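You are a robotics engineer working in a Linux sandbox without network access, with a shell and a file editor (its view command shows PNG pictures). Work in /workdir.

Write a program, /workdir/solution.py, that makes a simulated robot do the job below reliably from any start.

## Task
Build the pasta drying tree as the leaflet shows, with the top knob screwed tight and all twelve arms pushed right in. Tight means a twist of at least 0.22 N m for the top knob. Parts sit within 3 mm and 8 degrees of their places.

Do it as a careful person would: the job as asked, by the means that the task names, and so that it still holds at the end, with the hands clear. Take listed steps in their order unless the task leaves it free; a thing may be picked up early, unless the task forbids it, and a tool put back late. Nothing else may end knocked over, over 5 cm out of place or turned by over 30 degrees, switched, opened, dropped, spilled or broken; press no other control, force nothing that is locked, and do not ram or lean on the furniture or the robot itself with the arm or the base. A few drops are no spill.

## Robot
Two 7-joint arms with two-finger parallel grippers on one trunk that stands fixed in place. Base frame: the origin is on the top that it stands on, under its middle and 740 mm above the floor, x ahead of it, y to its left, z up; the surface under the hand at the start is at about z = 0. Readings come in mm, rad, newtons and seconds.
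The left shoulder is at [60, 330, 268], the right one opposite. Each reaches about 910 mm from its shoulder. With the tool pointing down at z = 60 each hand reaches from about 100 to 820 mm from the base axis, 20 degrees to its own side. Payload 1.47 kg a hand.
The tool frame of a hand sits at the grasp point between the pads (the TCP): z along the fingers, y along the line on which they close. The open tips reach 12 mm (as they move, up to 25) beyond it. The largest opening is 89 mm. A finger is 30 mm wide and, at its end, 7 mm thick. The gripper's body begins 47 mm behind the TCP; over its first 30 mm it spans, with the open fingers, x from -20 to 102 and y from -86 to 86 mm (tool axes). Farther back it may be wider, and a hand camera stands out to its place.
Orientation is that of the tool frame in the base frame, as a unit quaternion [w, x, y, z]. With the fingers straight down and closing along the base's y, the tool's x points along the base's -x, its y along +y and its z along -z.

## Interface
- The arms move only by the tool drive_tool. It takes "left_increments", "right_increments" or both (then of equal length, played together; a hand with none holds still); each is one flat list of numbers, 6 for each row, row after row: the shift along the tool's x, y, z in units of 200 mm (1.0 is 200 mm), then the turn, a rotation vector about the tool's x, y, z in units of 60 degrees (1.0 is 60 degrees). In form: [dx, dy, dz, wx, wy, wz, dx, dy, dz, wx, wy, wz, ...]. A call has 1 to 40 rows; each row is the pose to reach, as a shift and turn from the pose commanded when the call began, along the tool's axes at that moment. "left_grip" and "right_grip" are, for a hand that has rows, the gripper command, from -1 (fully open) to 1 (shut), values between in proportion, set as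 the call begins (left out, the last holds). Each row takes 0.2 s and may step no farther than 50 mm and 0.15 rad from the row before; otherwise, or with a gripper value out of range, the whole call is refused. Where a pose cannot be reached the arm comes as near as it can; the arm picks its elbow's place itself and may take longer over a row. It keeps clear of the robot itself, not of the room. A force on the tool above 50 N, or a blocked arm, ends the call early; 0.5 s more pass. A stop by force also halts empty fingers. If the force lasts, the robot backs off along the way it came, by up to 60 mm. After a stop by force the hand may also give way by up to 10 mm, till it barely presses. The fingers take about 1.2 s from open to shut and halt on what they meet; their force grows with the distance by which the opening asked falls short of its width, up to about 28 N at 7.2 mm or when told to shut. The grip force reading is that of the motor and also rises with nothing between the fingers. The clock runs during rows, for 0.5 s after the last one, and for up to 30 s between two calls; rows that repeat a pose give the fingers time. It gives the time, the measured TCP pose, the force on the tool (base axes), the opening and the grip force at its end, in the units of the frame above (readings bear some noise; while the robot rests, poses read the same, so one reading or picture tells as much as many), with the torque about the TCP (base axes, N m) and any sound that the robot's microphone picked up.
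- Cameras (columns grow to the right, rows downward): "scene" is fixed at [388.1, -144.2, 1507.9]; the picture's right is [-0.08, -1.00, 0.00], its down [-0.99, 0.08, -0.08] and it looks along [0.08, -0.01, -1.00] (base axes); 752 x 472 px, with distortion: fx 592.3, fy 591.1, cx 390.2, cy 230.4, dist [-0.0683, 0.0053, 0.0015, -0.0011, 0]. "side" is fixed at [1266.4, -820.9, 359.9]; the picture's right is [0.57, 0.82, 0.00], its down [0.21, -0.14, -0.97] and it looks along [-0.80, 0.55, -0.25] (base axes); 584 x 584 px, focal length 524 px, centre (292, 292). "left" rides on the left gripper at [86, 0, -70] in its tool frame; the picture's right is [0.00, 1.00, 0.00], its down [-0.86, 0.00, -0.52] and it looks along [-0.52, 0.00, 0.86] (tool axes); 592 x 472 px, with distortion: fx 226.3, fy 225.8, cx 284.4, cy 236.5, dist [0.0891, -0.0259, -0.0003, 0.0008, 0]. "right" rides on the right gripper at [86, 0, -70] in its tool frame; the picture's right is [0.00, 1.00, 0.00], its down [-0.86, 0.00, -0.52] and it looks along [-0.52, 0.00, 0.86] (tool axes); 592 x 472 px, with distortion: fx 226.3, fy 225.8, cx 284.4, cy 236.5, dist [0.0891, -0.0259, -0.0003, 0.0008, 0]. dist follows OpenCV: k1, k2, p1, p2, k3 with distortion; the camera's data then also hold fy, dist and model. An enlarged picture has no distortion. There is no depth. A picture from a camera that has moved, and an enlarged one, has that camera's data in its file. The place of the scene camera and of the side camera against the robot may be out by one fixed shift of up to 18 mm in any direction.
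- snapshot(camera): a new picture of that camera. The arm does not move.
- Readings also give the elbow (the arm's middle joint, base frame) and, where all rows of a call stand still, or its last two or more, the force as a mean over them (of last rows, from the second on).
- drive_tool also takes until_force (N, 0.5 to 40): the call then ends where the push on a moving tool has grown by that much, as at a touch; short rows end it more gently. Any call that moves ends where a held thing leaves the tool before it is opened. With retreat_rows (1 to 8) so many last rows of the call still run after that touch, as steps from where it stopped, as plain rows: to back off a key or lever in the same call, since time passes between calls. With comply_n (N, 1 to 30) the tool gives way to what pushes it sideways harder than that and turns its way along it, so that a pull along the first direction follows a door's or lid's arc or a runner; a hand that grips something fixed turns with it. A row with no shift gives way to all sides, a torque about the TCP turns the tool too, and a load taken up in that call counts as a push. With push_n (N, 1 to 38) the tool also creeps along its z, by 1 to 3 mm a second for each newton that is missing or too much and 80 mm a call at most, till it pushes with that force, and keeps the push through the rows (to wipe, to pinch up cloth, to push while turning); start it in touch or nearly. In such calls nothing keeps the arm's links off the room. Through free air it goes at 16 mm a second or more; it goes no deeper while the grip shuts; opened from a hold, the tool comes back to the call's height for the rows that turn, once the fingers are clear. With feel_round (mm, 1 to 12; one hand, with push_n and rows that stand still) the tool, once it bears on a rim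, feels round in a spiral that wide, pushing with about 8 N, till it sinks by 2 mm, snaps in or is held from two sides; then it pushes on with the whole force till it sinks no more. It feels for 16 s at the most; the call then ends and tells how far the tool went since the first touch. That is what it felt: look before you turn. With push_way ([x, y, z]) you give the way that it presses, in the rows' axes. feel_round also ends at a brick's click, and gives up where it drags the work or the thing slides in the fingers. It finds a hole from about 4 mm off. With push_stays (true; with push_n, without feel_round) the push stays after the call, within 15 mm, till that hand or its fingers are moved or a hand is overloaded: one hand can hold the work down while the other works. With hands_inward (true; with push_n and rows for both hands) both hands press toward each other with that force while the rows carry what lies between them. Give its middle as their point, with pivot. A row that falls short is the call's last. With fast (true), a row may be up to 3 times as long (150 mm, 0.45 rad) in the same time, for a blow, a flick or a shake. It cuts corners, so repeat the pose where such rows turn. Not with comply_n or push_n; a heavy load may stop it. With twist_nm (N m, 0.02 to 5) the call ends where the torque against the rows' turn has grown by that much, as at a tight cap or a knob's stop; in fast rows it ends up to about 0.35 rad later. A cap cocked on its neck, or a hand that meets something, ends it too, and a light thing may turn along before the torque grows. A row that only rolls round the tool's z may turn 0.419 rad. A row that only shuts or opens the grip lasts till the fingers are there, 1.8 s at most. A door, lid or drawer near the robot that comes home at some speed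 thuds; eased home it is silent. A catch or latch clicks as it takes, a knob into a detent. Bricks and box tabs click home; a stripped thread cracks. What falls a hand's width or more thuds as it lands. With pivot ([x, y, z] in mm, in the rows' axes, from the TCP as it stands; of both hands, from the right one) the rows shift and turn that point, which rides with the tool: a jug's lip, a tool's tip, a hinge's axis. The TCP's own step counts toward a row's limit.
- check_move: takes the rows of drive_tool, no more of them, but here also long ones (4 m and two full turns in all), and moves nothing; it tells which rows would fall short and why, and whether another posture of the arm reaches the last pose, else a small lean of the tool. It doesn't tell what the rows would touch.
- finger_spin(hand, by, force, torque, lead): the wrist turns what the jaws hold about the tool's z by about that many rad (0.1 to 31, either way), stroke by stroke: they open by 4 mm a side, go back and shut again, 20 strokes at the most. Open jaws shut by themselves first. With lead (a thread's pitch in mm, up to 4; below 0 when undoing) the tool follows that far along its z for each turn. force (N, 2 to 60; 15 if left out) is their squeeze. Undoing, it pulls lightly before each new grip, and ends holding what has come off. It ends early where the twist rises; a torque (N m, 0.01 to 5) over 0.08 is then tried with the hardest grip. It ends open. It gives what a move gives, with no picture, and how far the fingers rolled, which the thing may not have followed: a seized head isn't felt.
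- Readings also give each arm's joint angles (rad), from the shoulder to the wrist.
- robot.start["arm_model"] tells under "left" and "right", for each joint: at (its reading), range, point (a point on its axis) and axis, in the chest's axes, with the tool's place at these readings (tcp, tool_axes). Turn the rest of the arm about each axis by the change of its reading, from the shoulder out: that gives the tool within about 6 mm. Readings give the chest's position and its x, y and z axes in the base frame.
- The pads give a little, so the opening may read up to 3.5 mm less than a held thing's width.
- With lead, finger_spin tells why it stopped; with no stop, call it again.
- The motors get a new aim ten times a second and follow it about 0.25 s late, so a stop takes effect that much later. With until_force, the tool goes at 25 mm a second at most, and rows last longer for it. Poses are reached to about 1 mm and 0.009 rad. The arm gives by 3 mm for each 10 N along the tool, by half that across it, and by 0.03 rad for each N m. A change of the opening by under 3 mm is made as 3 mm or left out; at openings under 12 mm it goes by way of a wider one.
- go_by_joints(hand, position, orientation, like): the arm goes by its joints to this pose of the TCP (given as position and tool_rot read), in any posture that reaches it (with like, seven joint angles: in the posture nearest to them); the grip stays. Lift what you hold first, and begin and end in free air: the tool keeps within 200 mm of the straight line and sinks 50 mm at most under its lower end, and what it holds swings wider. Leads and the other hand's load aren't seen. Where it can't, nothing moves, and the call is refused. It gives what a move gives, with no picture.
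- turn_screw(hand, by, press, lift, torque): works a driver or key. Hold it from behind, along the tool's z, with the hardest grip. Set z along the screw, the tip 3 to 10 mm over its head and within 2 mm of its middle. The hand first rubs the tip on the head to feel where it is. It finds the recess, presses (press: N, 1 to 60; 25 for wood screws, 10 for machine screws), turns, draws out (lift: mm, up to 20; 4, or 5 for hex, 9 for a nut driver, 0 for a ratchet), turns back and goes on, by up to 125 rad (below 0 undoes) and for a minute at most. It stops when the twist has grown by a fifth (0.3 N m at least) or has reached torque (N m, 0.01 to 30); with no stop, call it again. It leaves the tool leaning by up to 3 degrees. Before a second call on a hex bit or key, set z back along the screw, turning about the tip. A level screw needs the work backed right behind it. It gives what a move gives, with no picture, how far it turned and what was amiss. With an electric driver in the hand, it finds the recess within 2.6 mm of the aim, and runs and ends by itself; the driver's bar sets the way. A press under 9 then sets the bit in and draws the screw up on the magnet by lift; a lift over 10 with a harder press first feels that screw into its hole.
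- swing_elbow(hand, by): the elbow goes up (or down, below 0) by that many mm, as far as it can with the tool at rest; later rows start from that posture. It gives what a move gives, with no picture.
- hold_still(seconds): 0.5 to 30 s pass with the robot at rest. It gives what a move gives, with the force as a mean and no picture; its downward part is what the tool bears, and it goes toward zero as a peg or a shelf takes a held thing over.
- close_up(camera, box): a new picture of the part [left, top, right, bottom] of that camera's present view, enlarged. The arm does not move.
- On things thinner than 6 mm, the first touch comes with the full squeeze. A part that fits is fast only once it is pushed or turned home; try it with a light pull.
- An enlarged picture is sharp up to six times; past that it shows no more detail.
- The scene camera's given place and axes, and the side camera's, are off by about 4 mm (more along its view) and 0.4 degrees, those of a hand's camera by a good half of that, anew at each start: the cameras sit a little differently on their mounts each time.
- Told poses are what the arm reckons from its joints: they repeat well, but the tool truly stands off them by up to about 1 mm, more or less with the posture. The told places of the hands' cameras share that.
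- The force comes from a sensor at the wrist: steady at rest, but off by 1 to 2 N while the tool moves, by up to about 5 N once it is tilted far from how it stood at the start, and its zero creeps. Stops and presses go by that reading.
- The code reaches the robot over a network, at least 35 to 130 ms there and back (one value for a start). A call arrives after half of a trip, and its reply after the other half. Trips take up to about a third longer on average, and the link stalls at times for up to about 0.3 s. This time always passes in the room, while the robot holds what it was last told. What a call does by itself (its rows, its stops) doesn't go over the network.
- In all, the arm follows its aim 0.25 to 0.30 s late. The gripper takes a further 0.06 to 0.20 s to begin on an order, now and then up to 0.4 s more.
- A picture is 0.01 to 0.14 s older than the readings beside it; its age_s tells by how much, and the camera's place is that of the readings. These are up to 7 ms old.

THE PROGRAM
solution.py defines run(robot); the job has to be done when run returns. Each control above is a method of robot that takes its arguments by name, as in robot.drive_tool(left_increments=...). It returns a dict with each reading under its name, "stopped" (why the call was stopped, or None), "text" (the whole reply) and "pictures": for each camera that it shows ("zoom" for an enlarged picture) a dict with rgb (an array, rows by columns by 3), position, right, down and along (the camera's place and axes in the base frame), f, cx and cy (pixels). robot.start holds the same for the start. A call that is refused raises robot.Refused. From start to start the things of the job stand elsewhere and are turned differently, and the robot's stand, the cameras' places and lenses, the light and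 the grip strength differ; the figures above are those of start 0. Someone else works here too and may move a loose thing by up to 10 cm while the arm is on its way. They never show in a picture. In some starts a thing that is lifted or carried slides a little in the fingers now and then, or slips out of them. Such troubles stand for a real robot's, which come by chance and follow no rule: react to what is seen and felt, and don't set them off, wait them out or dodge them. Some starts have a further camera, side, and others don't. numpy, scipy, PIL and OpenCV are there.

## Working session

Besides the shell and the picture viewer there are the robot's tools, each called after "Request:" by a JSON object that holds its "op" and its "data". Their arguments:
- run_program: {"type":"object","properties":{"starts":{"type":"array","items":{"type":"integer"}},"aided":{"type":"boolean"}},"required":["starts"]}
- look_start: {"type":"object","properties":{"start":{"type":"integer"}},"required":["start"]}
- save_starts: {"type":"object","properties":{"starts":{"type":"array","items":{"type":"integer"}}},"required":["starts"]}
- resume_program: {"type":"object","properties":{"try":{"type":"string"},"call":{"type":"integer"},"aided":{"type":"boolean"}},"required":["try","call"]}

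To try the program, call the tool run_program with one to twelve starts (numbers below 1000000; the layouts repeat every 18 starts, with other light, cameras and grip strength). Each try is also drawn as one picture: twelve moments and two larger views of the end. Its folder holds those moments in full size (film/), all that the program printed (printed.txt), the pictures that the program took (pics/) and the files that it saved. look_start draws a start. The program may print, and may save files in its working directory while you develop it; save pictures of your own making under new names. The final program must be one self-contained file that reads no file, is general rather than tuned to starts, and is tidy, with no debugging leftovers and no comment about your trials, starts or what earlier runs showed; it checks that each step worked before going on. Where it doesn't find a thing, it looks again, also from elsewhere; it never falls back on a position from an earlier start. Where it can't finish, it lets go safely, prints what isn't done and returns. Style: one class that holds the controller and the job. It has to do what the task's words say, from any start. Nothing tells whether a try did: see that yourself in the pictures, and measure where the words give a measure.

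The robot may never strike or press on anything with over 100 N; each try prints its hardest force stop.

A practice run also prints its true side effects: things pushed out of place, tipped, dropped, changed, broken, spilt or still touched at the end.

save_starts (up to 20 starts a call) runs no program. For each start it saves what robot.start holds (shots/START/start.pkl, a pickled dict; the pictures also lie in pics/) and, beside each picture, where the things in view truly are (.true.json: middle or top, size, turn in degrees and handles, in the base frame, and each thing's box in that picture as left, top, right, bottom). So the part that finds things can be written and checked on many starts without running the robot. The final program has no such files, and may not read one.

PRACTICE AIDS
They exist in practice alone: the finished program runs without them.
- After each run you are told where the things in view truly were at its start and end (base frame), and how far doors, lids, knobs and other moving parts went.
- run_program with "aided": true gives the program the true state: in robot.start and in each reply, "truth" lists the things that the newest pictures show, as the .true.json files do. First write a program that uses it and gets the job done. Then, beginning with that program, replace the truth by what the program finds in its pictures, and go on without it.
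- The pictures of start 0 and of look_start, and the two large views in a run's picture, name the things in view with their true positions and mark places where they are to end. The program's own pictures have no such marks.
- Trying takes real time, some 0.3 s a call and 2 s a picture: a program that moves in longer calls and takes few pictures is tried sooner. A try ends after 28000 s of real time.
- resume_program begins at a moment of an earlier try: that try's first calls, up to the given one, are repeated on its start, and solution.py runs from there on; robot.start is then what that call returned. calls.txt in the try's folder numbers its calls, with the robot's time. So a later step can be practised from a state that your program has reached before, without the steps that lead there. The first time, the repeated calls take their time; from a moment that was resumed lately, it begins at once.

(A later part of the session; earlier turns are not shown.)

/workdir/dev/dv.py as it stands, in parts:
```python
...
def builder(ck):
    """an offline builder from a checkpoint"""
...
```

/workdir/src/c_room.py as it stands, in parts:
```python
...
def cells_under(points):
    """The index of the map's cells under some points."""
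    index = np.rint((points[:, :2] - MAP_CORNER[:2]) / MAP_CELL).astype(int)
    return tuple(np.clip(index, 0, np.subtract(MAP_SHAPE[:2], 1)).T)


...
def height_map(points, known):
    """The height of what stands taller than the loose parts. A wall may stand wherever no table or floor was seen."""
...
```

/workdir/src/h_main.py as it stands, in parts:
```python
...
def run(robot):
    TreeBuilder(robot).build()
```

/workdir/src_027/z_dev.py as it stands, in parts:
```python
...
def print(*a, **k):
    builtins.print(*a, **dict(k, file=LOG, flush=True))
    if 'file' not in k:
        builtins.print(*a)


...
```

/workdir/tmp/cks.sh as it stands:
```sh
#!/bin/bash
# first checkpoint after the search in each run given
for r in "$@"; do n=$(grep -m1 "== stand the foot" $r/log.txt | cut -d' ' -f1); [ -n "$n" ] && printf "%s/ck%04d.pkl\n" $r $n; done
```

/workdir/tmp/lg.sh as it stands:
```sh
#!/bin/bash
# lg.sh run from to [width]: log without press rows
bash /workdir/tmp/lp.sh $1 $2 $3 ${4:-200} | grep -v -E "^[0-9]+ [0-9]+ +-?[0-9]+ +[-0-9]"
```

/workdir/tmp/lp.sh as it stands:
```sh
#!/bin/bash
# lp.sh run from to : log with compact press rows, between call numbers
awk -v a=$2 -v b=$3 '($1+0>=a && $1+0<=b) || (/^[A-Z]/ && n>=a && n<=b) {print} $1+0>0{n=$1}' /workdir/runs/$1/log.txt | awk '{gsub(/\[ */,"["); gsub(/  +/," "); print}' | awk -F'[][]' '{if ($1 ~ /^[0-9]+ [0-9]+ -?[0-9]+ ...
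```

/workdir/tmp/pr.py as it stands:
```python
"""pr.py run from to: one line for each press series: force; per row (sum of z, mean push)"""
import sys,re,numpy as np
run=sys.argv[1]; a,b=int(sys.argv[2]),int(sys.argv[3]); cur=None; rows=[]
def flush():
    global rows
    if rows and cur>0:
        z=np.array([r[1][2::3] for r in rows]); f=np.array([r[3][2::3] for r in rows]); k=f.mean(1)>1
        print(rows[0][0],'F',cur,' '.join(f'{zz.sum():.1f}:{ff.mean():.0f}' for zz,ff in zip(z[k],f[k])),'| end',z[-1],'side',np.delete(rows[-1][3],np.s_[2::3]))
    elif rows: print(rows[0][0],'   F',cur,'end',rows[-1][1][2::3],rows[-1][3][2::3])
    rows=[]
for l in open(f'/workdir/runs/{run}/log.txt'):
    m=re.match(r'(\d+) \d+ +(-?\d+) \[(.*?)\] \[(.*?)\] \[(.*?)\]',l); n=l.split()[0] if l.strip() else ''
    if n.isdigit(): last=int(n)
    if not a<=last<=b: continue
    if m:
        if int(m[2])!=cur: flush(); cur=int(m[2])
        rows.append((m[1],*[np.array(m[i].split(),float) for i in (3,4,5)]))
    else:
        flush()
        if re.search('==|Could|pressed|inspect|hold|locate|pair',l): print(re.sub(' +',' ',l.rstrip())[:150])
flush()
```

View /workdir/tmp/m.png

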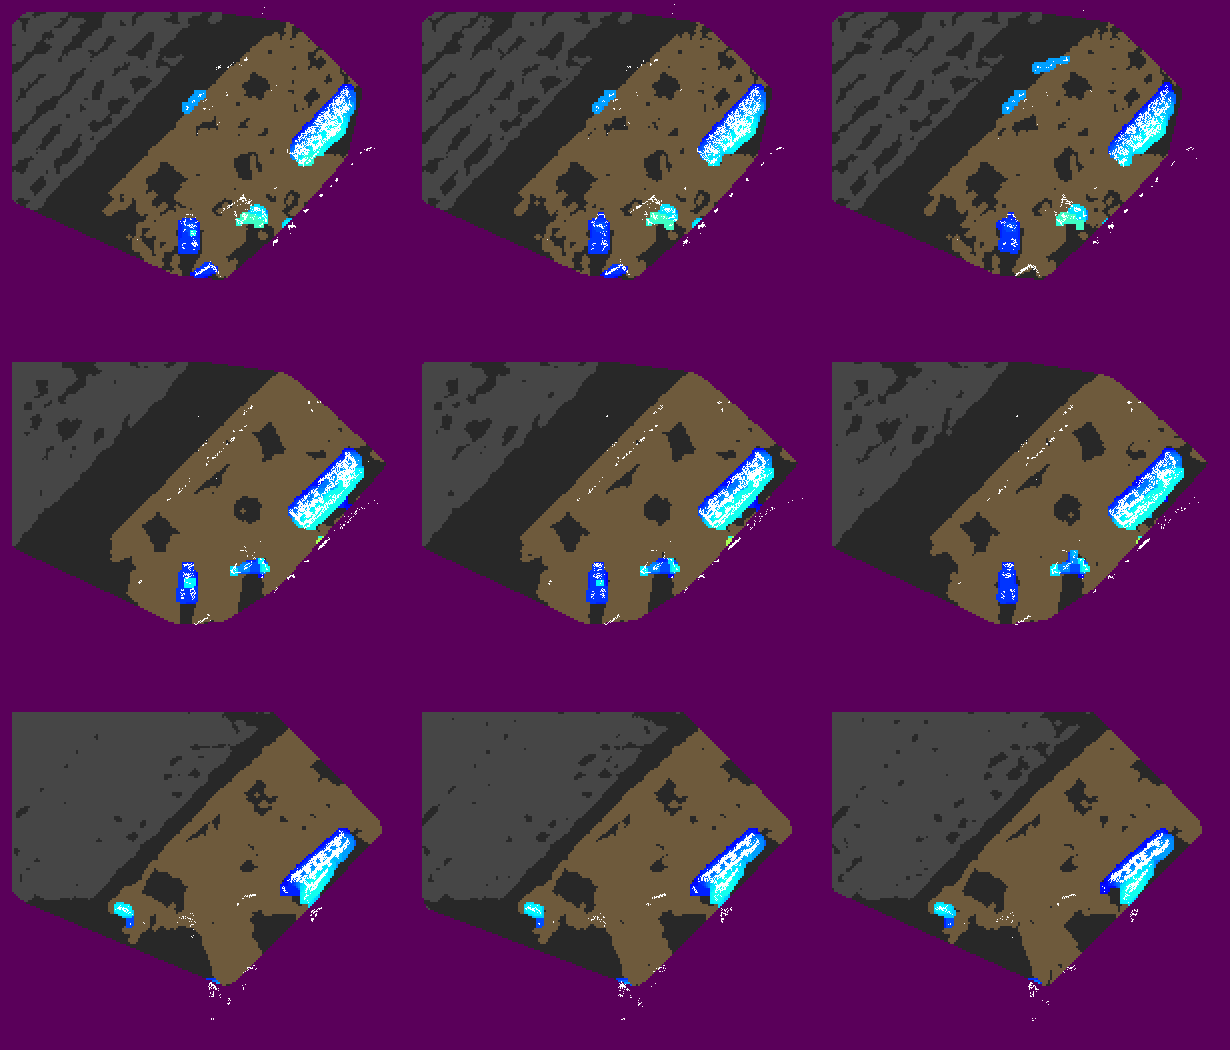

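```bash
cd /workdir; cat > tmp/t38.py <<'E'
import sys; sys.path.insert(0,'/workdir/dev')
from dv import *
import subprocess
cks=subprocess.run('tmp/cks.sh runs/027_start* runs/028_start*',shell=True,capture_output=True,text=True).stdout.split()
cks+=[sorted(glob.glob(r+'/ck*.pkl'))[-1] for r in sorted(glob.glob('runs/028_start*'))]
for ck in cks:
    b,G=builder(ck); H=G.height_map(b.cloud,b.known|True)
    lab,n=G.ndimage.label(H>0); P=b.cloud[(b.cloud[:,2]>35)&(b.cloud[:,2]<700)]; l=lab[G.cells_under(P)]
    out=[]
    for i in range(1,n+1):
        Q=P[l==i]
        if len(Q): out.append(f"{Q[:,:2].mean(0).round().astype(int).tolist()} n{len(Q)} c{(lab==i).sum()} z{np.percentile(Q[:,2],[3,25,75,97]).round().astype(int).tolist()}")
    print(ck[5:],' | '.join(out))
E
timeout 500 python3 tmp/t38.py
```

```text
027_start54/ck0053.pkl [-532, 36] n300 c61 z[40, 67, 112, 149] | [-204, -121] n699 c64 z[38, 69, 120, 144] | [13, -509] n851 c58 z[50, 167, 300, 337] | [399, -670] n34361 c1149 z[45, 91, 190, 260]
027_start55/ck0057.pkl [-252, 47] n791 c64 z[114, 218, 323, 343] | [-191, 418] n8783 c520 z[45, 114, 326, 367] | [-55, -626] n19138 c744 z[45, 101, 190, 243] | [-95, 881] n2928 c119 z[42, 86, 184, 192]
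027_start56/ck0055.pkl [-336, 884] n2899 c221 z[41, 103, 188, 258] | [-391, 680] n730 c199 z[46, 79, 116, 143] | [-410, -231] n711 c63 z[39, 78, 181, 209] | [-303, 340] n8260 c389 z[42, 76, 141, 183] | [-165, -552] n8753 c408 z[39, 59, 110, 155]
027_start59/ck0032.pkl [-167, -323] n2508 c135 z[43, 107, 225, 272] | [372, -629] n23528 c634 z[44, 85, 162, 191]
027_start61/ck0024.pkl [342, -634] n13096 c569 z[46, 86, 163, 194]
027_start63/ck0042.pkl [-225, 517] n4871 c398 z[46, 118, 242, 363] | [-148, -394] n7115 c621 z[45, 98, 199, 248]
027_start64/ck0051.pkl [-284, -107] n1366 c114 z[40, 87, 142, 161] | [-85, -477] n3100 c133 z[44, 84, 282, 361] | [320, -649] n30725 c1164 z[44, 87, 186, 264]
027_start66/ck0053.pkl [-235, -127] n303 c87 z[40, 64, 132, 185] | [20, -514] n3009 c168 z[44, 208, 364, 395] | [441, -657] n24512 c737 z[44, 97, 204, 263]
027_start70/ck0048.pkl [-335, -238] n1303 c70 z[67, 144, 235, 267] | [368, -932] n3488 c197 z[39, 252, 364, 367] | [518, -700] n26714 c798 z[47, 119, 240, 263]
027_start71/ck0060.pkl [-144, -425] n3386 c275 z[40, 180, 362, 391] | [329, -637] n24900 c843 z[45, 87, 172, 256]
028_start72/ck0063.pkl [-538, 27] n382 c63 z[44, 86, 190, 221] | [-222, -199] n6882 c388 z[46, 111, 206, 293] | [-184, 271] n763 c181 z[126, 131, 139, 144] | [49, 4] n171 c63 z[103, 115, 119, 130] | [374, -647] n22558 c990 z[44, 90, 170, 363]
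028_start75/ck0068.pkl [-229, -163] n7411 c313 z[42, 102, 194, 291] | [418, -686] n32613 c1527 z[45, 90, 228, 324]
028_start76/ck0031.pkl [-214, -274] n1052 c64 z[54, 164, 280, 307] | [53, -3] n258 c66 z[111, 122, 128, 133] | [433, -675] n19960 c635 z[45, 88, 174, 228] | [335, 338] n168 c95 z[69, 71, 73, 76]
028_start78/ck0028.pkl [13, -511] n911 c64 z[47, 105, 223, 257] | [514, -674] n15696 c729 z[45, 92, 204, 257] | [653, -37] n174 c91 z[178, 183, 185, 357] | [807, -189] n338 c138 z[177, 181, 354, 355]
028_start80/ck0064.pkl [-511, 29] n336 c61 z[37, 91, 182, 202] | [-221, -85] n3152 c141 z[54, 110, 153, 188] | [55, -542] n3011 c172 z[41, 133, 277, 314] | [418, -649] n21778 c744 z[43, 86, 176, 253]
028_start82/ck0022.pkl [-299, -107] n1648 c247 z[41, 70, 136, 176] | [313, -638] n16978 c842 z[44, 86, 181, 259]
028_start83/ck0080.pkl [-276, -95] n7772 c399 z[40, 81, 157, 390] | [-175, -319] n2529 c135 z[41, 113, 290, 367] | [391, -689] n30748 c1453 z[46, 96, 235, 363] | [726, -889] n299 c76 z[200, 203, 209, 212]
028_start85/ck0070.pkl [-253, -105] n4025 c304 z[40, 73, 145, 193] | [-140, -354] n1966 c65 z[52, 150, 271, 321] | [130, -626] n1550 c128 z[40, 319, 359, 379] | [404, -899] n3772 c223 z[43, 180, 361, 366] | [538, -686] n26491 c803 z[48, 98, 222, 264]
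028_start86/ck0023.pkl [-212, -82] n1270 c117 z[41, 93, 155, 196] | [8, -494] n522 c85 z[38, 67, 129, 172] | [420, -644] n16810 c843 z[47, 102, 224, 260]
028_start87/ck0029.pkl [175, -669] n816 c71 z[195, 264, 361, 362] | [437, -683] n18072 c865 z[46, 105, 216, 262]
028_start72/ck1834.pkl [-538, 27] n382 c63 z[44, 86, 190, 221] | [-222, -199] n6882 c388 z[46, 111, 206, 293] | [-184, 271] n763 c181 z[126, 131, 139, 144] | [374, -647] n22558 c990 z[44, 90, 170, 363]
028_start75/ck1809.pkl [-604, 332] n2405 c55 z[39, 80, 174, 198] | [-238, -143] n15500 c418 z[41, 95, 161, 273] | [408, -672] n59485 c1497 z[45, 90, 213, 276]
028_start76/ck1108.pkl [-214, -274] n1052 c64 z[54, 164, 280, 307] | [96, -592] n2770 c187 z[41, 76, 167, 260] | [53, -2] n259 c60 z[110, 122, 128, 133] | [429, -671] n29468 c655 z[44, 88, 174, 233] | [335, 338] n168 c95 z[69, 71, 73, 76]
028_start78/ck0955.pkl [-251, -248] n1428 c154 z[41, 87, 164, 216] | [352, -853] n824 c163 z[50, 163, 195, 223] | [515, -667] n51557 c765 z[43, 81, 191, 258] | [646, -26] n149 c87 z[178, 182, 184, 186] | [797, -165] n265 c114 z[176, 182, 354, 355]
028_start80/ck1353.pkl [-468, -18] n854 c119 z[38, 81, 166, 199] | [-254, -238] n4320 c106 z[38, 78, 239, 398] | [-219, -83] n12491 c153 z[43, 94, 150, 184] | [-102, -395] n1049 c94 z[38, 72, 327, 398] | [90, -584] n4009 c76 z[44, 175, 359, 369] | [423, -657] n108218 c1044 z[42, 79, 174, 260]
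028_start82/ck1832.pkl [-299, -107] n1648 c247 z[41, 70, 136, 176] | [321, -651] n28978 c926 z[45, 88, 193, 261]
028_start83/ck1181.pkl [-266, -96] n22366 c470 z[41, 90, 156, 358] | [-298, 196] n223 c62 z[361, 387, 424, 436] | [-157, -337] n7136 c179 z[40, 115, 353, 366] | [372, -677] n165119 c1739 z[47, 105, 236, 293] | [38, 0] n262 c88 z[92, 105, 148, 353] | [101, 582] n171 c129 z[201, 391, 393, 394] | [204, 469] n403 c82 z[333, 335, 337, 339]
028_start85/ck1346.pkl [-530, 30] n1492 c73 z[44, 108, 272, 315] | [-244, -101] n19334 c355 z[41, 84, 151, 216] | [-116, -384] n7680 c227 z[42, 138, 357, 397] | [10, -512] n1836 c68 z[41, 97, 299, 354] | [312, -803] n9213 c226 z[41, 100, 331, 391] | [524, -659] n84164 c804 z[44, 86, 187, 263]
028_start86/ck1387.pkl [-545, 30] n143 c46 z[40, 60, 114, 235] | [-457, -44] n459 c56 z[38, 50, 115, 164] | [-252, -147] n10892 c385 z[41, 87, 168, 286] | [-31, -464] n1973 c126 z[40, 70, 181, 386] | [427, -679] n46003 c1235 z[45, 102, 229, 263]
028_start87/ck2158.pkl [-216, -69] n2496 c109 z[39, 64, 142, 185] | [428, -671] n19922 c894 z[45, 93, 209, 261]
```

```bash
cd /workdir; grep -n "Could\|==" runs/028_start86/log.txt | cut -c1-110 | tail -32; python3 tmp/pr.py 028_start86 870 1225 | cut -c1-210
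```

```text
90:196 322 == screw the knob tight cpu 23 real 382 mem 354
105:263 473 == push in 12 arms cpu 23 real 578 mem 354
114:Could not push in 12 arms: the left hand did not get hold of the arm
115:278 495 == push in 12 arms cpu 24 real 593 mem 354
200:394 640 == push in 10 arms cpu 27 real 790 mem 354
285:518 805 == push in 8 arms cpu 29 real 1122 mem 354
302:Could not push in 8 arms: the right hand did not get hold of the arm
303:560 872 == push in 8 arms cpu 30 real 1228 mem 354
381:662 999 == push in 6 arms cpu 34 real 1508 mem 354
468:793 1182 == push in 4 arms cpu 38 real 1804 mem 354
579:Could not push in 4 arms: two arms are not right in
580:970 1420 == push in 4 arms cpu 44 real 2249 mem 354
637:Could not push in 4 arms: two arms are not right in
638:1038 1496 == push in 4 arms cpu 46 real 2413 mem 354
695:Could not push in 4 arms: two arms are not right in
696:1105 1570 == push in 4 arms cpu 49 real 2568 mem 354
753:Could not push in 4 arms: two arms are not right in
754:1172 1644 == push in 4 arms cpu 52 real 2713 mem 354
783:1207 1685 == push in 2 arms cpu 53 real 2789 mem 354
794:Could not push in 2 arms: the left hand did not get hold of the arm
795:1232 1729 == push in 2 arms cpu 54 real 2852 mem 354
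805:Could not push in 2 arms: the left hand did not get hold of the arm
806:1253 1758 == push in 2 arms cpu 56 real 2879 mem 354
817:Could not push in 2 arms: the left hand did not get hold of the arm
818:1274 1785 == push in 2 arms cpu 59 real 2904 mem 354
827:Could not push in 2 arms: the left hand did not get hold of the arm
828:1290 1806 == push in 2 arms cpu 61 real 2922 mem 354
853:Could not push in 2 arms: the left hand did not get hold of the arm
854:1356 1899 == push in 2 arms cpu 77 real 3018 mem 354
867:Could not push in 2 arms: the left hand did not get hold of the arm
868:1387 1946 == push in 2 arms cpu 84 real 3061 mem 363
893:Could not push in 2 arms: the left hand did not get hold of the arm
873 1312 hold left arm 0.83 0.84 [ 0.14 0.05 0.4 0.59 0.12 -0. ] tip [ 0.28 -0.6 0.24]
873 1312 locate left [ 0.26 0.43 -0.12] [ 0.55 -0.73 1.05] [0.85 0.2 0.52 0.29 0.66 0.57 0. 0.78 0. 0.84]
874 1312 hold right arm 0.89 0.9 [-0.27 -0.1 -0.04 -0.5 0.26 0. ] tip [ 0.02 0.45 -0.4 ]
874 1312 locate right [ 0.55 0.72 -0.17] [-0.6 -0.01 -0.23] [0.72 0.73 0. 0.71 0.37 0.1 0.41 0. 0.94 0.89]
877 F 18 45.9:2 45.8:8 45.9:12 45.8:16 45.6:19 | end [21.9 23.7] side [ 1.8  2.4  1.5 -1.4]
886    F -3 end [23.9 21.6] [-5.1 -4.6]
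889 F 30 45.4:6 45.3:11 45.2:16 45.0:19 43.5:21 41.6:23 36.7:22 34.8:23 33.6:26 31.1:28 22.8:22 | end [10.4 12.4] side [ 1.3 -1.7  1.3  0.2]
901    F 0 end [12.  10.9] [ 0. -0.]
911 1352 locate left [-0.4 -0.45 -0.51] [-0.01 -0.41 0.1 ] [0.93 0.1 0.74 0.47 0.55 0.77 0.65 0.22 0.3 ]
911 1352 inspect left [13.01 -1.3 0.98] [0.9 0.88 0.89 0.82]
911 1352 locate right [ 0.31 1.33 -1.03] [-0.61 0.29 -0.24] [0.51 0.87 0.4 0.93 0.2 0.2 0.38 0.38 0.71]
911 1352 inspect right [22.19 0.89 0.36] [0.91 0.65 0.76 0.62]
914 F 4 -2.8:3 -2.7:4 | end [-1.1 -1.6] side [ 0.1  0.3 -0.   0.6]
919 F 37 32.5:3 32.2:9 32.0:12 31.6:17 31.6:21 31.4:25 30.5:28 30.3:34 30.1:38 | end [11.7 18.4] side [-0.1 -0.5 -0.2 -1.1]
927 1373 pressed [11.69 18.39] 30.07 [38.64 37.93]
927    F 0 end [13.4 18.1] [0.3 0. ]
940 1385 locate left [-0.83 -1.48 -0.55] [ 0.62 -0.83 1.41] [0.9 0.05 0.77 0.34 0.86 0.71 0.3 0.85 0.53]
940 1385 inspect left [13.81 -0.37 1.16] [0.88 0.91 0.96 0.8 ]
940 1385 locate right [ 0.62 0.6 -0.84] [-0.74 0.48 0.54] [0.52 0.7 0.45 0.88 0.46 0.25 0.56 0.28 0.72]
940 1385 inspect right [20.37 0.56 -2.42] [0.88 0.63 0.78 0.64]
943 F 4 -2.9:6 | end [-1.6 -1.3] side [-0.1  0.6  0.3 -0.2]
949 F 37 31.6:6 31.1:11 31.0:14 30.5:19 30.3:25 30.1:29 30.0:34 30.2:38 | end [10.8 19.4] side [-0.3 -1.4 -0.1 -1.3]
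956 1405 pressed [10.82 19.38] 30.2 [38.59 38.27]
956    F 0 end [13.  19.9] [0.3 0.3]
969 1418 locate left [-0.1 -0.81 -0.67] [ 0.28 -0.86 1.02] [0.92 0.1 0.87 0.35 0.74 0.74 0.25 0.83 0.44]
969 1418 inspect left [13.02 -2.14 1.81] [0.94 0.86 0.94 0.78]
969 1418 locate right [ 0.29 0.05 -0.89] [ 0.09 -0.15 -0.11] [0.74 0.84 0.45 0.91 0.61 0.1 0.88 0.55 0.05]
969 1418 inspect right [18.83 0.85 -1.93] [0.91 0.78 0.82 0.63]
Could not push in 4 arms: two arms are not right in
970 1420 == push in 4 arms cpu 44 real 2249 mem 354
970 1420 pair 8 -75 0.98
979 1428 locate left [-0.05 -0.24 -0.44] [ 0.02 -0.97 0.84] [0.92 0.2 0.76 0.23 0.7 0.7 0.3 0.89 0.48]
979 1428 inspect left [13.4 -1.06 1.52] [0.92 0.86 0.91 0.84]
979 1428 locate right [ 0.12 0.53 -0.74] [ 0.16 -0.17 -0.52] [0.82 0.92 0.5 0.8 0.62 0.1 0.87 0.5 0.11]
979 1428 inspect right [18.87 0.94 -1.99] [0.88 0.84 0.94 0.65]
982 F 4 -3.1:3 -3.2:5 | end [-1.7 -1.5] side [-0.   0.1  0.1 -0.1]
987 F 37 28.8:4 28.7:8 28.4:12 28.1:19 28.1:22 28.0:27 27.8:31 27.6:36 27.4:37 | end [11.7 15.7] side [-0.6 -1.2  0.1 -1.9]
995 1448 pressed [11.66 15.7 ] 27.36 [36.8 36.65]
995    F 0 end [13.6 17.1] [-0.2 -0.2]
1008 1462 locate left [-0.23 -0.2 -0.58] [-0.01 -1.01 0.79] [0.9 0.2 0.72 0.25 0.68 0.72 0.35 0.85 0.53]
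1008 1462 inspect left [13.01 -1.52 2.06] [0.84 0.82 0.98 0.84]
1008 1462 locate right [ 0.29 0.98 -0.92] [-0.5 -0.06 -0.34] [0.66 0.85 0.45 0.91 0.21 0.35 0.49 0.43 0.7 ]
1008 1462 inspect right [19. 0.8 -1.96] [0.9 0.77 0.92 0.73]
1011 F 4 -2.7:4 | end [-1.5 -1.2] side [-0.2 -0.5  0.1 -0. ]
1017 F 37 28.8:4 28.7:8 28.2:13 28.1:18 27.6:24 27.6:28 27.3:32 27.2:38 | end [ 9.9 17.3] side [-0.8 -0.6 -0.1 -1.8]
1024 1482 pressed [ 9.9 17.34] 27.24 [37.78 37.89]
1024    F 0 end [12.2 18. ] [-0.6 -0.1]
1037 1494 locate left [-0.24 -0.52 -0.63] [-0.25 -1.05 0.6 ] [0.9 0.15 0.75 0.16 0.58 0.7 0.35 0.88 0.4 ]
1037 1494 inspect left [13.01 -1.72 1.79] [0.85 0.88 0.97 0.81]
1037 1494 locate right [ 0.35 0.29 -0.7 ] [-0.08 -0.29 -0.74] [0.77 0.92 0.45 0.85 0.24 0.15 0.72 0.3 0.24]
1037 1494 inspect right [18. 1.01 -1.45] [0.91 0.84 0.86 0.72]
Could not push in 4 arms: two arms are not right in
1038 1496 == push in 4 arms cpu 46 real 2413 mem 354
1038 1496 pair 8 -74 0.58
1047 1504 locate left [-0.57 -0.52 -0.52] [-0.05 -1.01 0.62] [0.89 0.2 0.82 0.21 0.69 0.68 0.35 0.88 0.5 ]
1047 1504 inspect left [13.01 -1.99 1.67] [0.88 0.88 0.95 0.78]
1047 1504 locate right [ 0.07 0.3 -0.87] [ 0.12 -0.38 -0.78] [0.81 0.89 0.45 0.81 0.36 0.1 0.82 0.48 0.06]
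1047 1504 inspect right [17.98 1.26 -1.36] [0.87 0.84 0.88 0.68]
1050 F 4 -2.8:4 | end [-1.5 -1.3] side [-0.1 -0.5  0.4  0.3]
1055 F 37 27.9:4 27.8:8 27.5:13 27.2:17 27.0:22 26.9:25 26.7:30 26.6:35 26.4:38 | end [11.3 15.1] side [-0.9 -0.2  0.  -0.7]
1063 1524 pressed [11.3 15.08] 26.39 [38.17 37.77]
1063    F 0 end [13.4 15.5] [0.3 0. ]
1076 1536 locate left [-0.31 -0.47 -0.55] [-0.19 -1.12 0.57] [0.92 0.15 0.79 0.2 0.72 0.68 0.4 0.84 0.43]
1076 1536 inspect left [13.01 -1.64 2.21] [0.86 0.9 0.94 0.81]
1076 1536 locate right [ 0.55 1.09 -0.81] [-0.28 -0.28 -0.43] [0.68 0.88 0.5 0.89 0.15 0.25 0.45 0.29 0.7 ]
1076 1536 inspect right [17.85 0.75 -1.54] [0.89 0.74 0.77 0.66]
1079 F 4 -2.7:5 | end [-1.  -1.7] side [-0.1 -0.3 -0.2  0.2]
1083 F 37 28.8:4 28.1:8 27.9:12 27.7:16 27.7:21 27.5:25 27.6:30 27.1:36 27.1:37 | end [12.2 14.9] side [-0.4 -0.1 -0.5 -1.6]
1091 1556 pressed [12.22 14.87] 27.09 [37.46 37.15]
1091    F 0 end [13.5 15.4] [0.3 0.1]
1104 1568 locate left [-0.26 -0.86 -0.95] [-0.08 -0.93 0.29] [0.93 0.2 0.73 0.2 0.66 0.74 0.25 0.81 0.42]
1104 1568 inspect left [13.01 -1.33 2.39] [0.94 0.84 0.99 0.84]
1104 1568 locate right [ 0.24 0.24 -0.85] [-0.21 -0.3 -0.55] [0.71 0.84 0.5 0.91 0.2 0.2 0.36 0.48 0.7 ]
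1104 1568 inspect right [16.87 1.2 -1.44] [0.9 0.76 0.83 0.58]
Could not push in 4 arms: two arms are not right in
1105 1570 == push in 4 arms cpu 49 real 2568 mem 354
1105 1570 pair 8 -75 0.57
1114 1578 locate left [-0.04 -0.08 -0.49] [ 0.33 -0.83 0.28] [0.88 0.1 0.71 0.41 0.66 0.61 0.2 0.62 0.5 ]
1114 1578 inspect left [13.02 -1.07 2.56] [0.9 0.91 0.98 0.83]
1114 1578 locate right [ 0.32 0.77 -0.86] [-0.13 -0.33 -0.41] [0.74 0.9 0.55 0.84 0.25 0.25 0.44 0.29 0.67]
1114 1578 inspect right [16.91 1.3 -1.41] [0.91 0.78 0.92 0.7 ]
1117 F 4 -2.8:3 -3.1:4 | end [-1.6 -1.5] side [-0.6 -0.5  0.2  0.6]
1122 F 37 26.9:4 26.6:8 26.1:13 26.0:17 25.9:23 25.6:29 25.7:33 25.5:36 25.4:38 | end [10.7 14.7] side [-0.8 -0.5 -0.3 -1.4]
1130 1599 pressed [10.71 14.66] 25.37 [38.31 37.52]
1130    F 0 end [12.9 15.6] [-0.5 -0.1]
1143 1611 locate left [-0.38 -0.35 -0.85] [-0.36 -1.3 0.86] [0.85 0.1 0.73 0.23 0.73 0.74 0.4 0.85 0.48]
1143 1611 inspect left [13.01 -1.43 1.36] [0.92 0.88 0.95 0.82]
1143 1611 locate right [ 0.75 0.06 -0.87] [-0.18 -0.32 -0.4 ] [0.8 0.92 0.45 0.82 0.2 0.2 0.49 0.35 0.69]
1143 1611 inspect right [16.38 1.4 -1.31] [0.94 0.82 0.87 0.75]
1146 F 4 -3.1:3 -3.3:4 | end [-1.3 -2. ] side [-0.  -0.1  0.1 -0.3]
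1151 F 37 25.9:4 25.8:8 25.6:13 25.4:17 25.3:23 25.3:27 25.3:32 24.9:37 | end [11.  13.9] side [-0.3 -0.3  0.3 -1.2]
1158 1630 pressed [11.01 13.9 ] 24.9 [37. 36.41]
1158    F 0 end [12.  14.7] [-0. -0.]
1171 1642 locate left [-0.22 -0.85 -0.7 ] [-0.35 -1.29 0.84] [0.9 0.15 0.87 0.19 0.76 0.76 0.4 0.9 0.32]
1171 1642 inspect left [13.01 -1.76 1.99] [0.81 0.89 0.95 0.8 ]
1171 1642 locate right [-0.09 0.11 -0.59] [ 0.09 0.09 -0.22] [0.78 0.7 0.45 0.73 0.54 0.25 0.79 0.5 0.16]
1171 1642 inspect right [15.26 0.71 -1.06] [0.87 0.81 0.76 0.5 ]
Could not push in 4 arms: two arms are not right in
1172 1644 == push in 4 arms cpu 52 real 2713 mem 354
1172 1644 pair 8 -74 0.59
1183 1655 locate left [-0.69 -0.29 -0.68] [-0.3 -1.1 0.3] [0.92 0.1 0.85 0.17 0.65 0.75 0.25 0.8 0.4 ]
1183 1655 inspect left [13.11 -1.09 1.99] [0.91 0.91 0.97 0.81]
1183 1655 locate right [ 0.16 0.73 -0.95] [ 0.14 -0.32 -0.68] [0.75 0.91 0.5 0.86 0.49 0.05 0.85 0.48 0.08]
1183 1655 inspect right [16.05 1.1 -0.95] [0.92 0.81 0.89 0.66]
1186 F 4 -2.9:3 -3.2:5 | end [-1.5 -1.7] side [-0.1 -0.2 -0.1  0.3]
1191 F 37 25.8:5 25.6:8 25.4:13 25.3:17 25.2:22 25.1:27 25.0:31 24.8:34 24.6:38 | end [10.9 13.7] side [-0.5 -0.5  0.3 -1.5]
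1199 1676 pressed [10.92 13.72] 24.64 [38.6 37.61]
1199    F 0 end [14.3 13.6] [0.9 0.3]
1207 1685 == push in 2 arms cpu 53 real 2789 mem 354
1215 1699 locate right [-0.26 -0.89 -0.6 ] [-0.72 -0.6 -0.5 ] [0.9 0.81 0.72 0.99 0.84 0.09 0.8 0. 0.32 0.28 0.86]
1223 1716 locate right [ 1.17 0.35 -0.53] [-0.61 -0.02 -3.04] [0.81 0.72 0.64 0.67 0.65 0.61 0.85 0. 0.32 0.29 0.7 ]
1223 1716 pair 6 -78 0.6
```

```bash
cd /workdir; grep -n -B7 "is not in the" runs/028_start{82,75}/log.txt | cut -d/ -f2- | cut -c1-200 | sed 's/  */ /g' | grep -v -E "txt-[0-9]+-[0-9]+ [0-9]+ -?[0-9]+ \["; tail -5 runs/028_start75/printed.txt; tmp/lg.sh 028_start75 1480 2000 170 | grep -v -E "locate|hold "| head -70
```

```text
028_start82/log.txt-193-388 582 ! drive_tool stopped in row 14 (left hand): the force on the tool changed by as much as was asked
028_start82/log.txt-194-390 584 take left arm [ 0.6 0.22 -2.43] 12.0
028_start82/log.txt-195-392 587 choose_arm right 0.93 ('right', array([ 621.97, -386.52, 22. ]), False)
028_start82/log.txt-196-399 596 measure arm [ 620.63 -386.48 20.49] [129.87 0.95] [0.77, 0.66, 0.98] (0.98, 20.5, 1.0) True
028_start82/log.txt-197-402 602 take right arm [ 1.09 -0.75 -1.33] 11.6
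028_start82/log.txt-198-404 605 face 3 1.83
028_start82/log.txt-199-408 611 ! go_by_joints stopped (right hand): the held thing left the tool
028_start82/log.txt:200:Could not push in 10 arms: the arm is not in the right hand as it should be
028_start82/log.txt-201-408 611 == push in 10 arms cpu 26 real 797 mem 330
028_start82/log.txt-202-408 611 pair 3 -68 1.22
028_start82/log.txt-203-408 611 choose_arm right 0.85 ('right', array([ 649.34, -363.09, 22. ]), False)
028_start82/log.txt-204-411 615 measure arm [ 647.46 -363.6 19.98] [129.99 1.4 ] [0.82, 0.66, 0.97] (0.97, 20.0, 1.4) True
028_start82/log.txt-205-414 622 take right arm [ 1.35 -0.64 -1.64] 11.6
028_start82/log.txt-206-416 624 face 3 1.6
028_start82/log.txt-207-421 632 ! go_by_joints heard: thud | stopped (right hand): the held thing left the tool
028_start82/log.txt:208:Could not push in 10 arms: the arm is not in the right hand as it should be
--
028_start82/log.txt-215-433 649 measure arm [ 441.49 -482.32 6. ] [44.9 0. ] [0.44, 0.98] (1.0, 5.7, -1.1) True
028_start82/log.txt-216-433 649 choose_arm right -0.7 ('right', array([ 600.03, -420.89, 22. ]), False)
028_start82/log.txt-217-436 652 measure arm [ 599.14 -419.61 20.78] [129.75 0.87] [0.86, 0.59, 0.96] (0.96, 20.8, 0.9) True
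028_start82/log.txt-218-438 656 ! drive_tool stopped in row 14 (right hand): the force on the tool changed by as much as was asked
028_start82/log.txt-219-440 659 take right arm [ 1.87 -0.12 -3.25] 11.6
028_start82/log.txt-220-442 661 face 3 1.89
028_start82/log.txt-221-445 665 ! go_by_joints stopped (right hand): the held thing left the tool
028_start82/log.txt:222:Could not push in 10 arms: the arm is not in the right hand as it should be
Could not push in 6 arms: an arm did not go into its hole
Could not push in 6 arms: an arm did not go into its hole
Could not push in 6 arms: an arm did not go into its hole
Could not push in 6 arms: an arm did not go into its hole
Not done: push in 6 arms
1480 1964 face 4 0.56
1630 2129 put_away right right arm [298.93 21.93 22. ]
1640 2149 ! drive_tool stopped in row 11 (right hand): the force on the tool changed by as much as was asked
Could not push in 6 arms: an arm did not go into its hole
1642 2152 == push in 6 arms cpu 87 real 4351 mem 369
1642 2152 glance [-40. -10. 0.] left 4.74
1656 2172 found [('arm', 0.98)]
1656 2172 ease [30. 30. 9.1 2.7 1.7 1. 2.2 3.7 2.8 2.9 10.2]
1656 2172 pair 4 -88 1.16
1656 2172 choose_arm right 1.54 ('right', array([298.93, 21.93, 22. ]), False)
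1661 2180 measure arm [298.94 22.77 22. ] [132.82 0. ] [0.92, 0.53] (0.98, 21.4, 0.2) True
1664 2186 take right arm [0.19 0.06 -1.16] 11.6
1666 2189 face 4 0.9
1794 2336 ! drive_tool heard: thud
1795 2338 put_away right right arm [298.94 22.77 22. ]
1795 2338 no route right [2.37 0.52 -1.23 2.18 0.01 0.98 1.96] True
1807 2362 ! drive_tool stopped in row 11 (right hand): the force on the tool changed by as much as was asked
Could not push in 6 arms: an arm did not go into its hole
1809 2365 == push in 6 arms cpu 97 real 4773 mem 468
1809 2365 glance [430. -310. 0.] right 1.67
1816 2372 found [('arm', 0.93), ('arm', 0.77)]
1816 2372 ease [30. 30. 8.9 2.7 1.7 1. 2.2 3.6 2.5 2.6 9.9]
1816 2372 pair 4 -88 1.17
1816 2372 choose_arm right 1.29 ('right', array([298.94, 22.77, 22. ]), False)
1820 2379 measure arm [298.35 22.95 22. ] [132.54 0. ] [0.98, 0.52] (0.99, 21.6, -0.1) True
1823 2385 take right arm [-0. -0.75 -1.16] 11.6
1825 2388 face 4 0.98
```

```bash
cd /workdir; wc -l src/*; cat tmp/ed.py; cat build.py
```

```text
    38 src/a_head.py
   168 src/b_geom.py
    59 src/b_parts.py
   158 src/c_find.py
    73 src/c_room.py
   146 src/c_vision.py
   339 src/d_robot.py
   233 src/e_see.py
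   463 src/f_job.py
   291 src/g_arms.py
    68 src/h_main.py
    31 src/t_survey.py
    85 src/z_dev.py
  2152 total
def sub(f,a,b):
    f='/workdir/src/'+f.replace('.py','')+'.py'; s=open(f).read(); assert s.count(a)==1,(f,s.count(a),a); open(f,'w').write(s.replace(a,b))
def method(f,name,new):
    """replaces a def (method or function) by new text"""
    import re
    f='/workdir/src/'+f.replace('.py','')+'.py'; s=open(f).read()
    m=re.search(r'^( *)def '+name+r'\(',s,re.M); assert m,name
    e=re.compile(r'\n\n+(?='+(' {0,%d}'%len(m[1]))+r'\S)').search(s,m.end())
    end=e.start()+1 if e else len(s)
    new=new.strip('\n')
    if new: s=s[:m.start()]+new+'\n'+s[end:]
    else: s=s[:m.start()-1]+s[end:]
    open(f,'w').write(s)
"""python3 build.py [final] [stop=words] [resume=ckfile]"""
import sys,re
a=dict((s.split('=',1)+[''])[:2] for s in sys.argv[1:])
src=''.join(open(f'/workdir/src/{n}.py').read() for n in 'a_head b_geom b_parts c_vision c_find c_room d_robot e_see f_job g_arms h_main'.split())
if 'final' in a: src=''.join(l for l in src.splitlines(True) if not l.rstrip().endswith('#D'))
else: src+=f"\nSTOP={a.get('stop')!r}\nRESUME={a.get('resume')!r}\n"+open('/workdir/src/z_dev.py').read()
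if 'script' in a: src+='\n'+open(a['script']).read()
compile(src,'solution.py','exec'); open('/workdir/solution.py','w').write(src); print(len(src.splitlines()),'lines')
```

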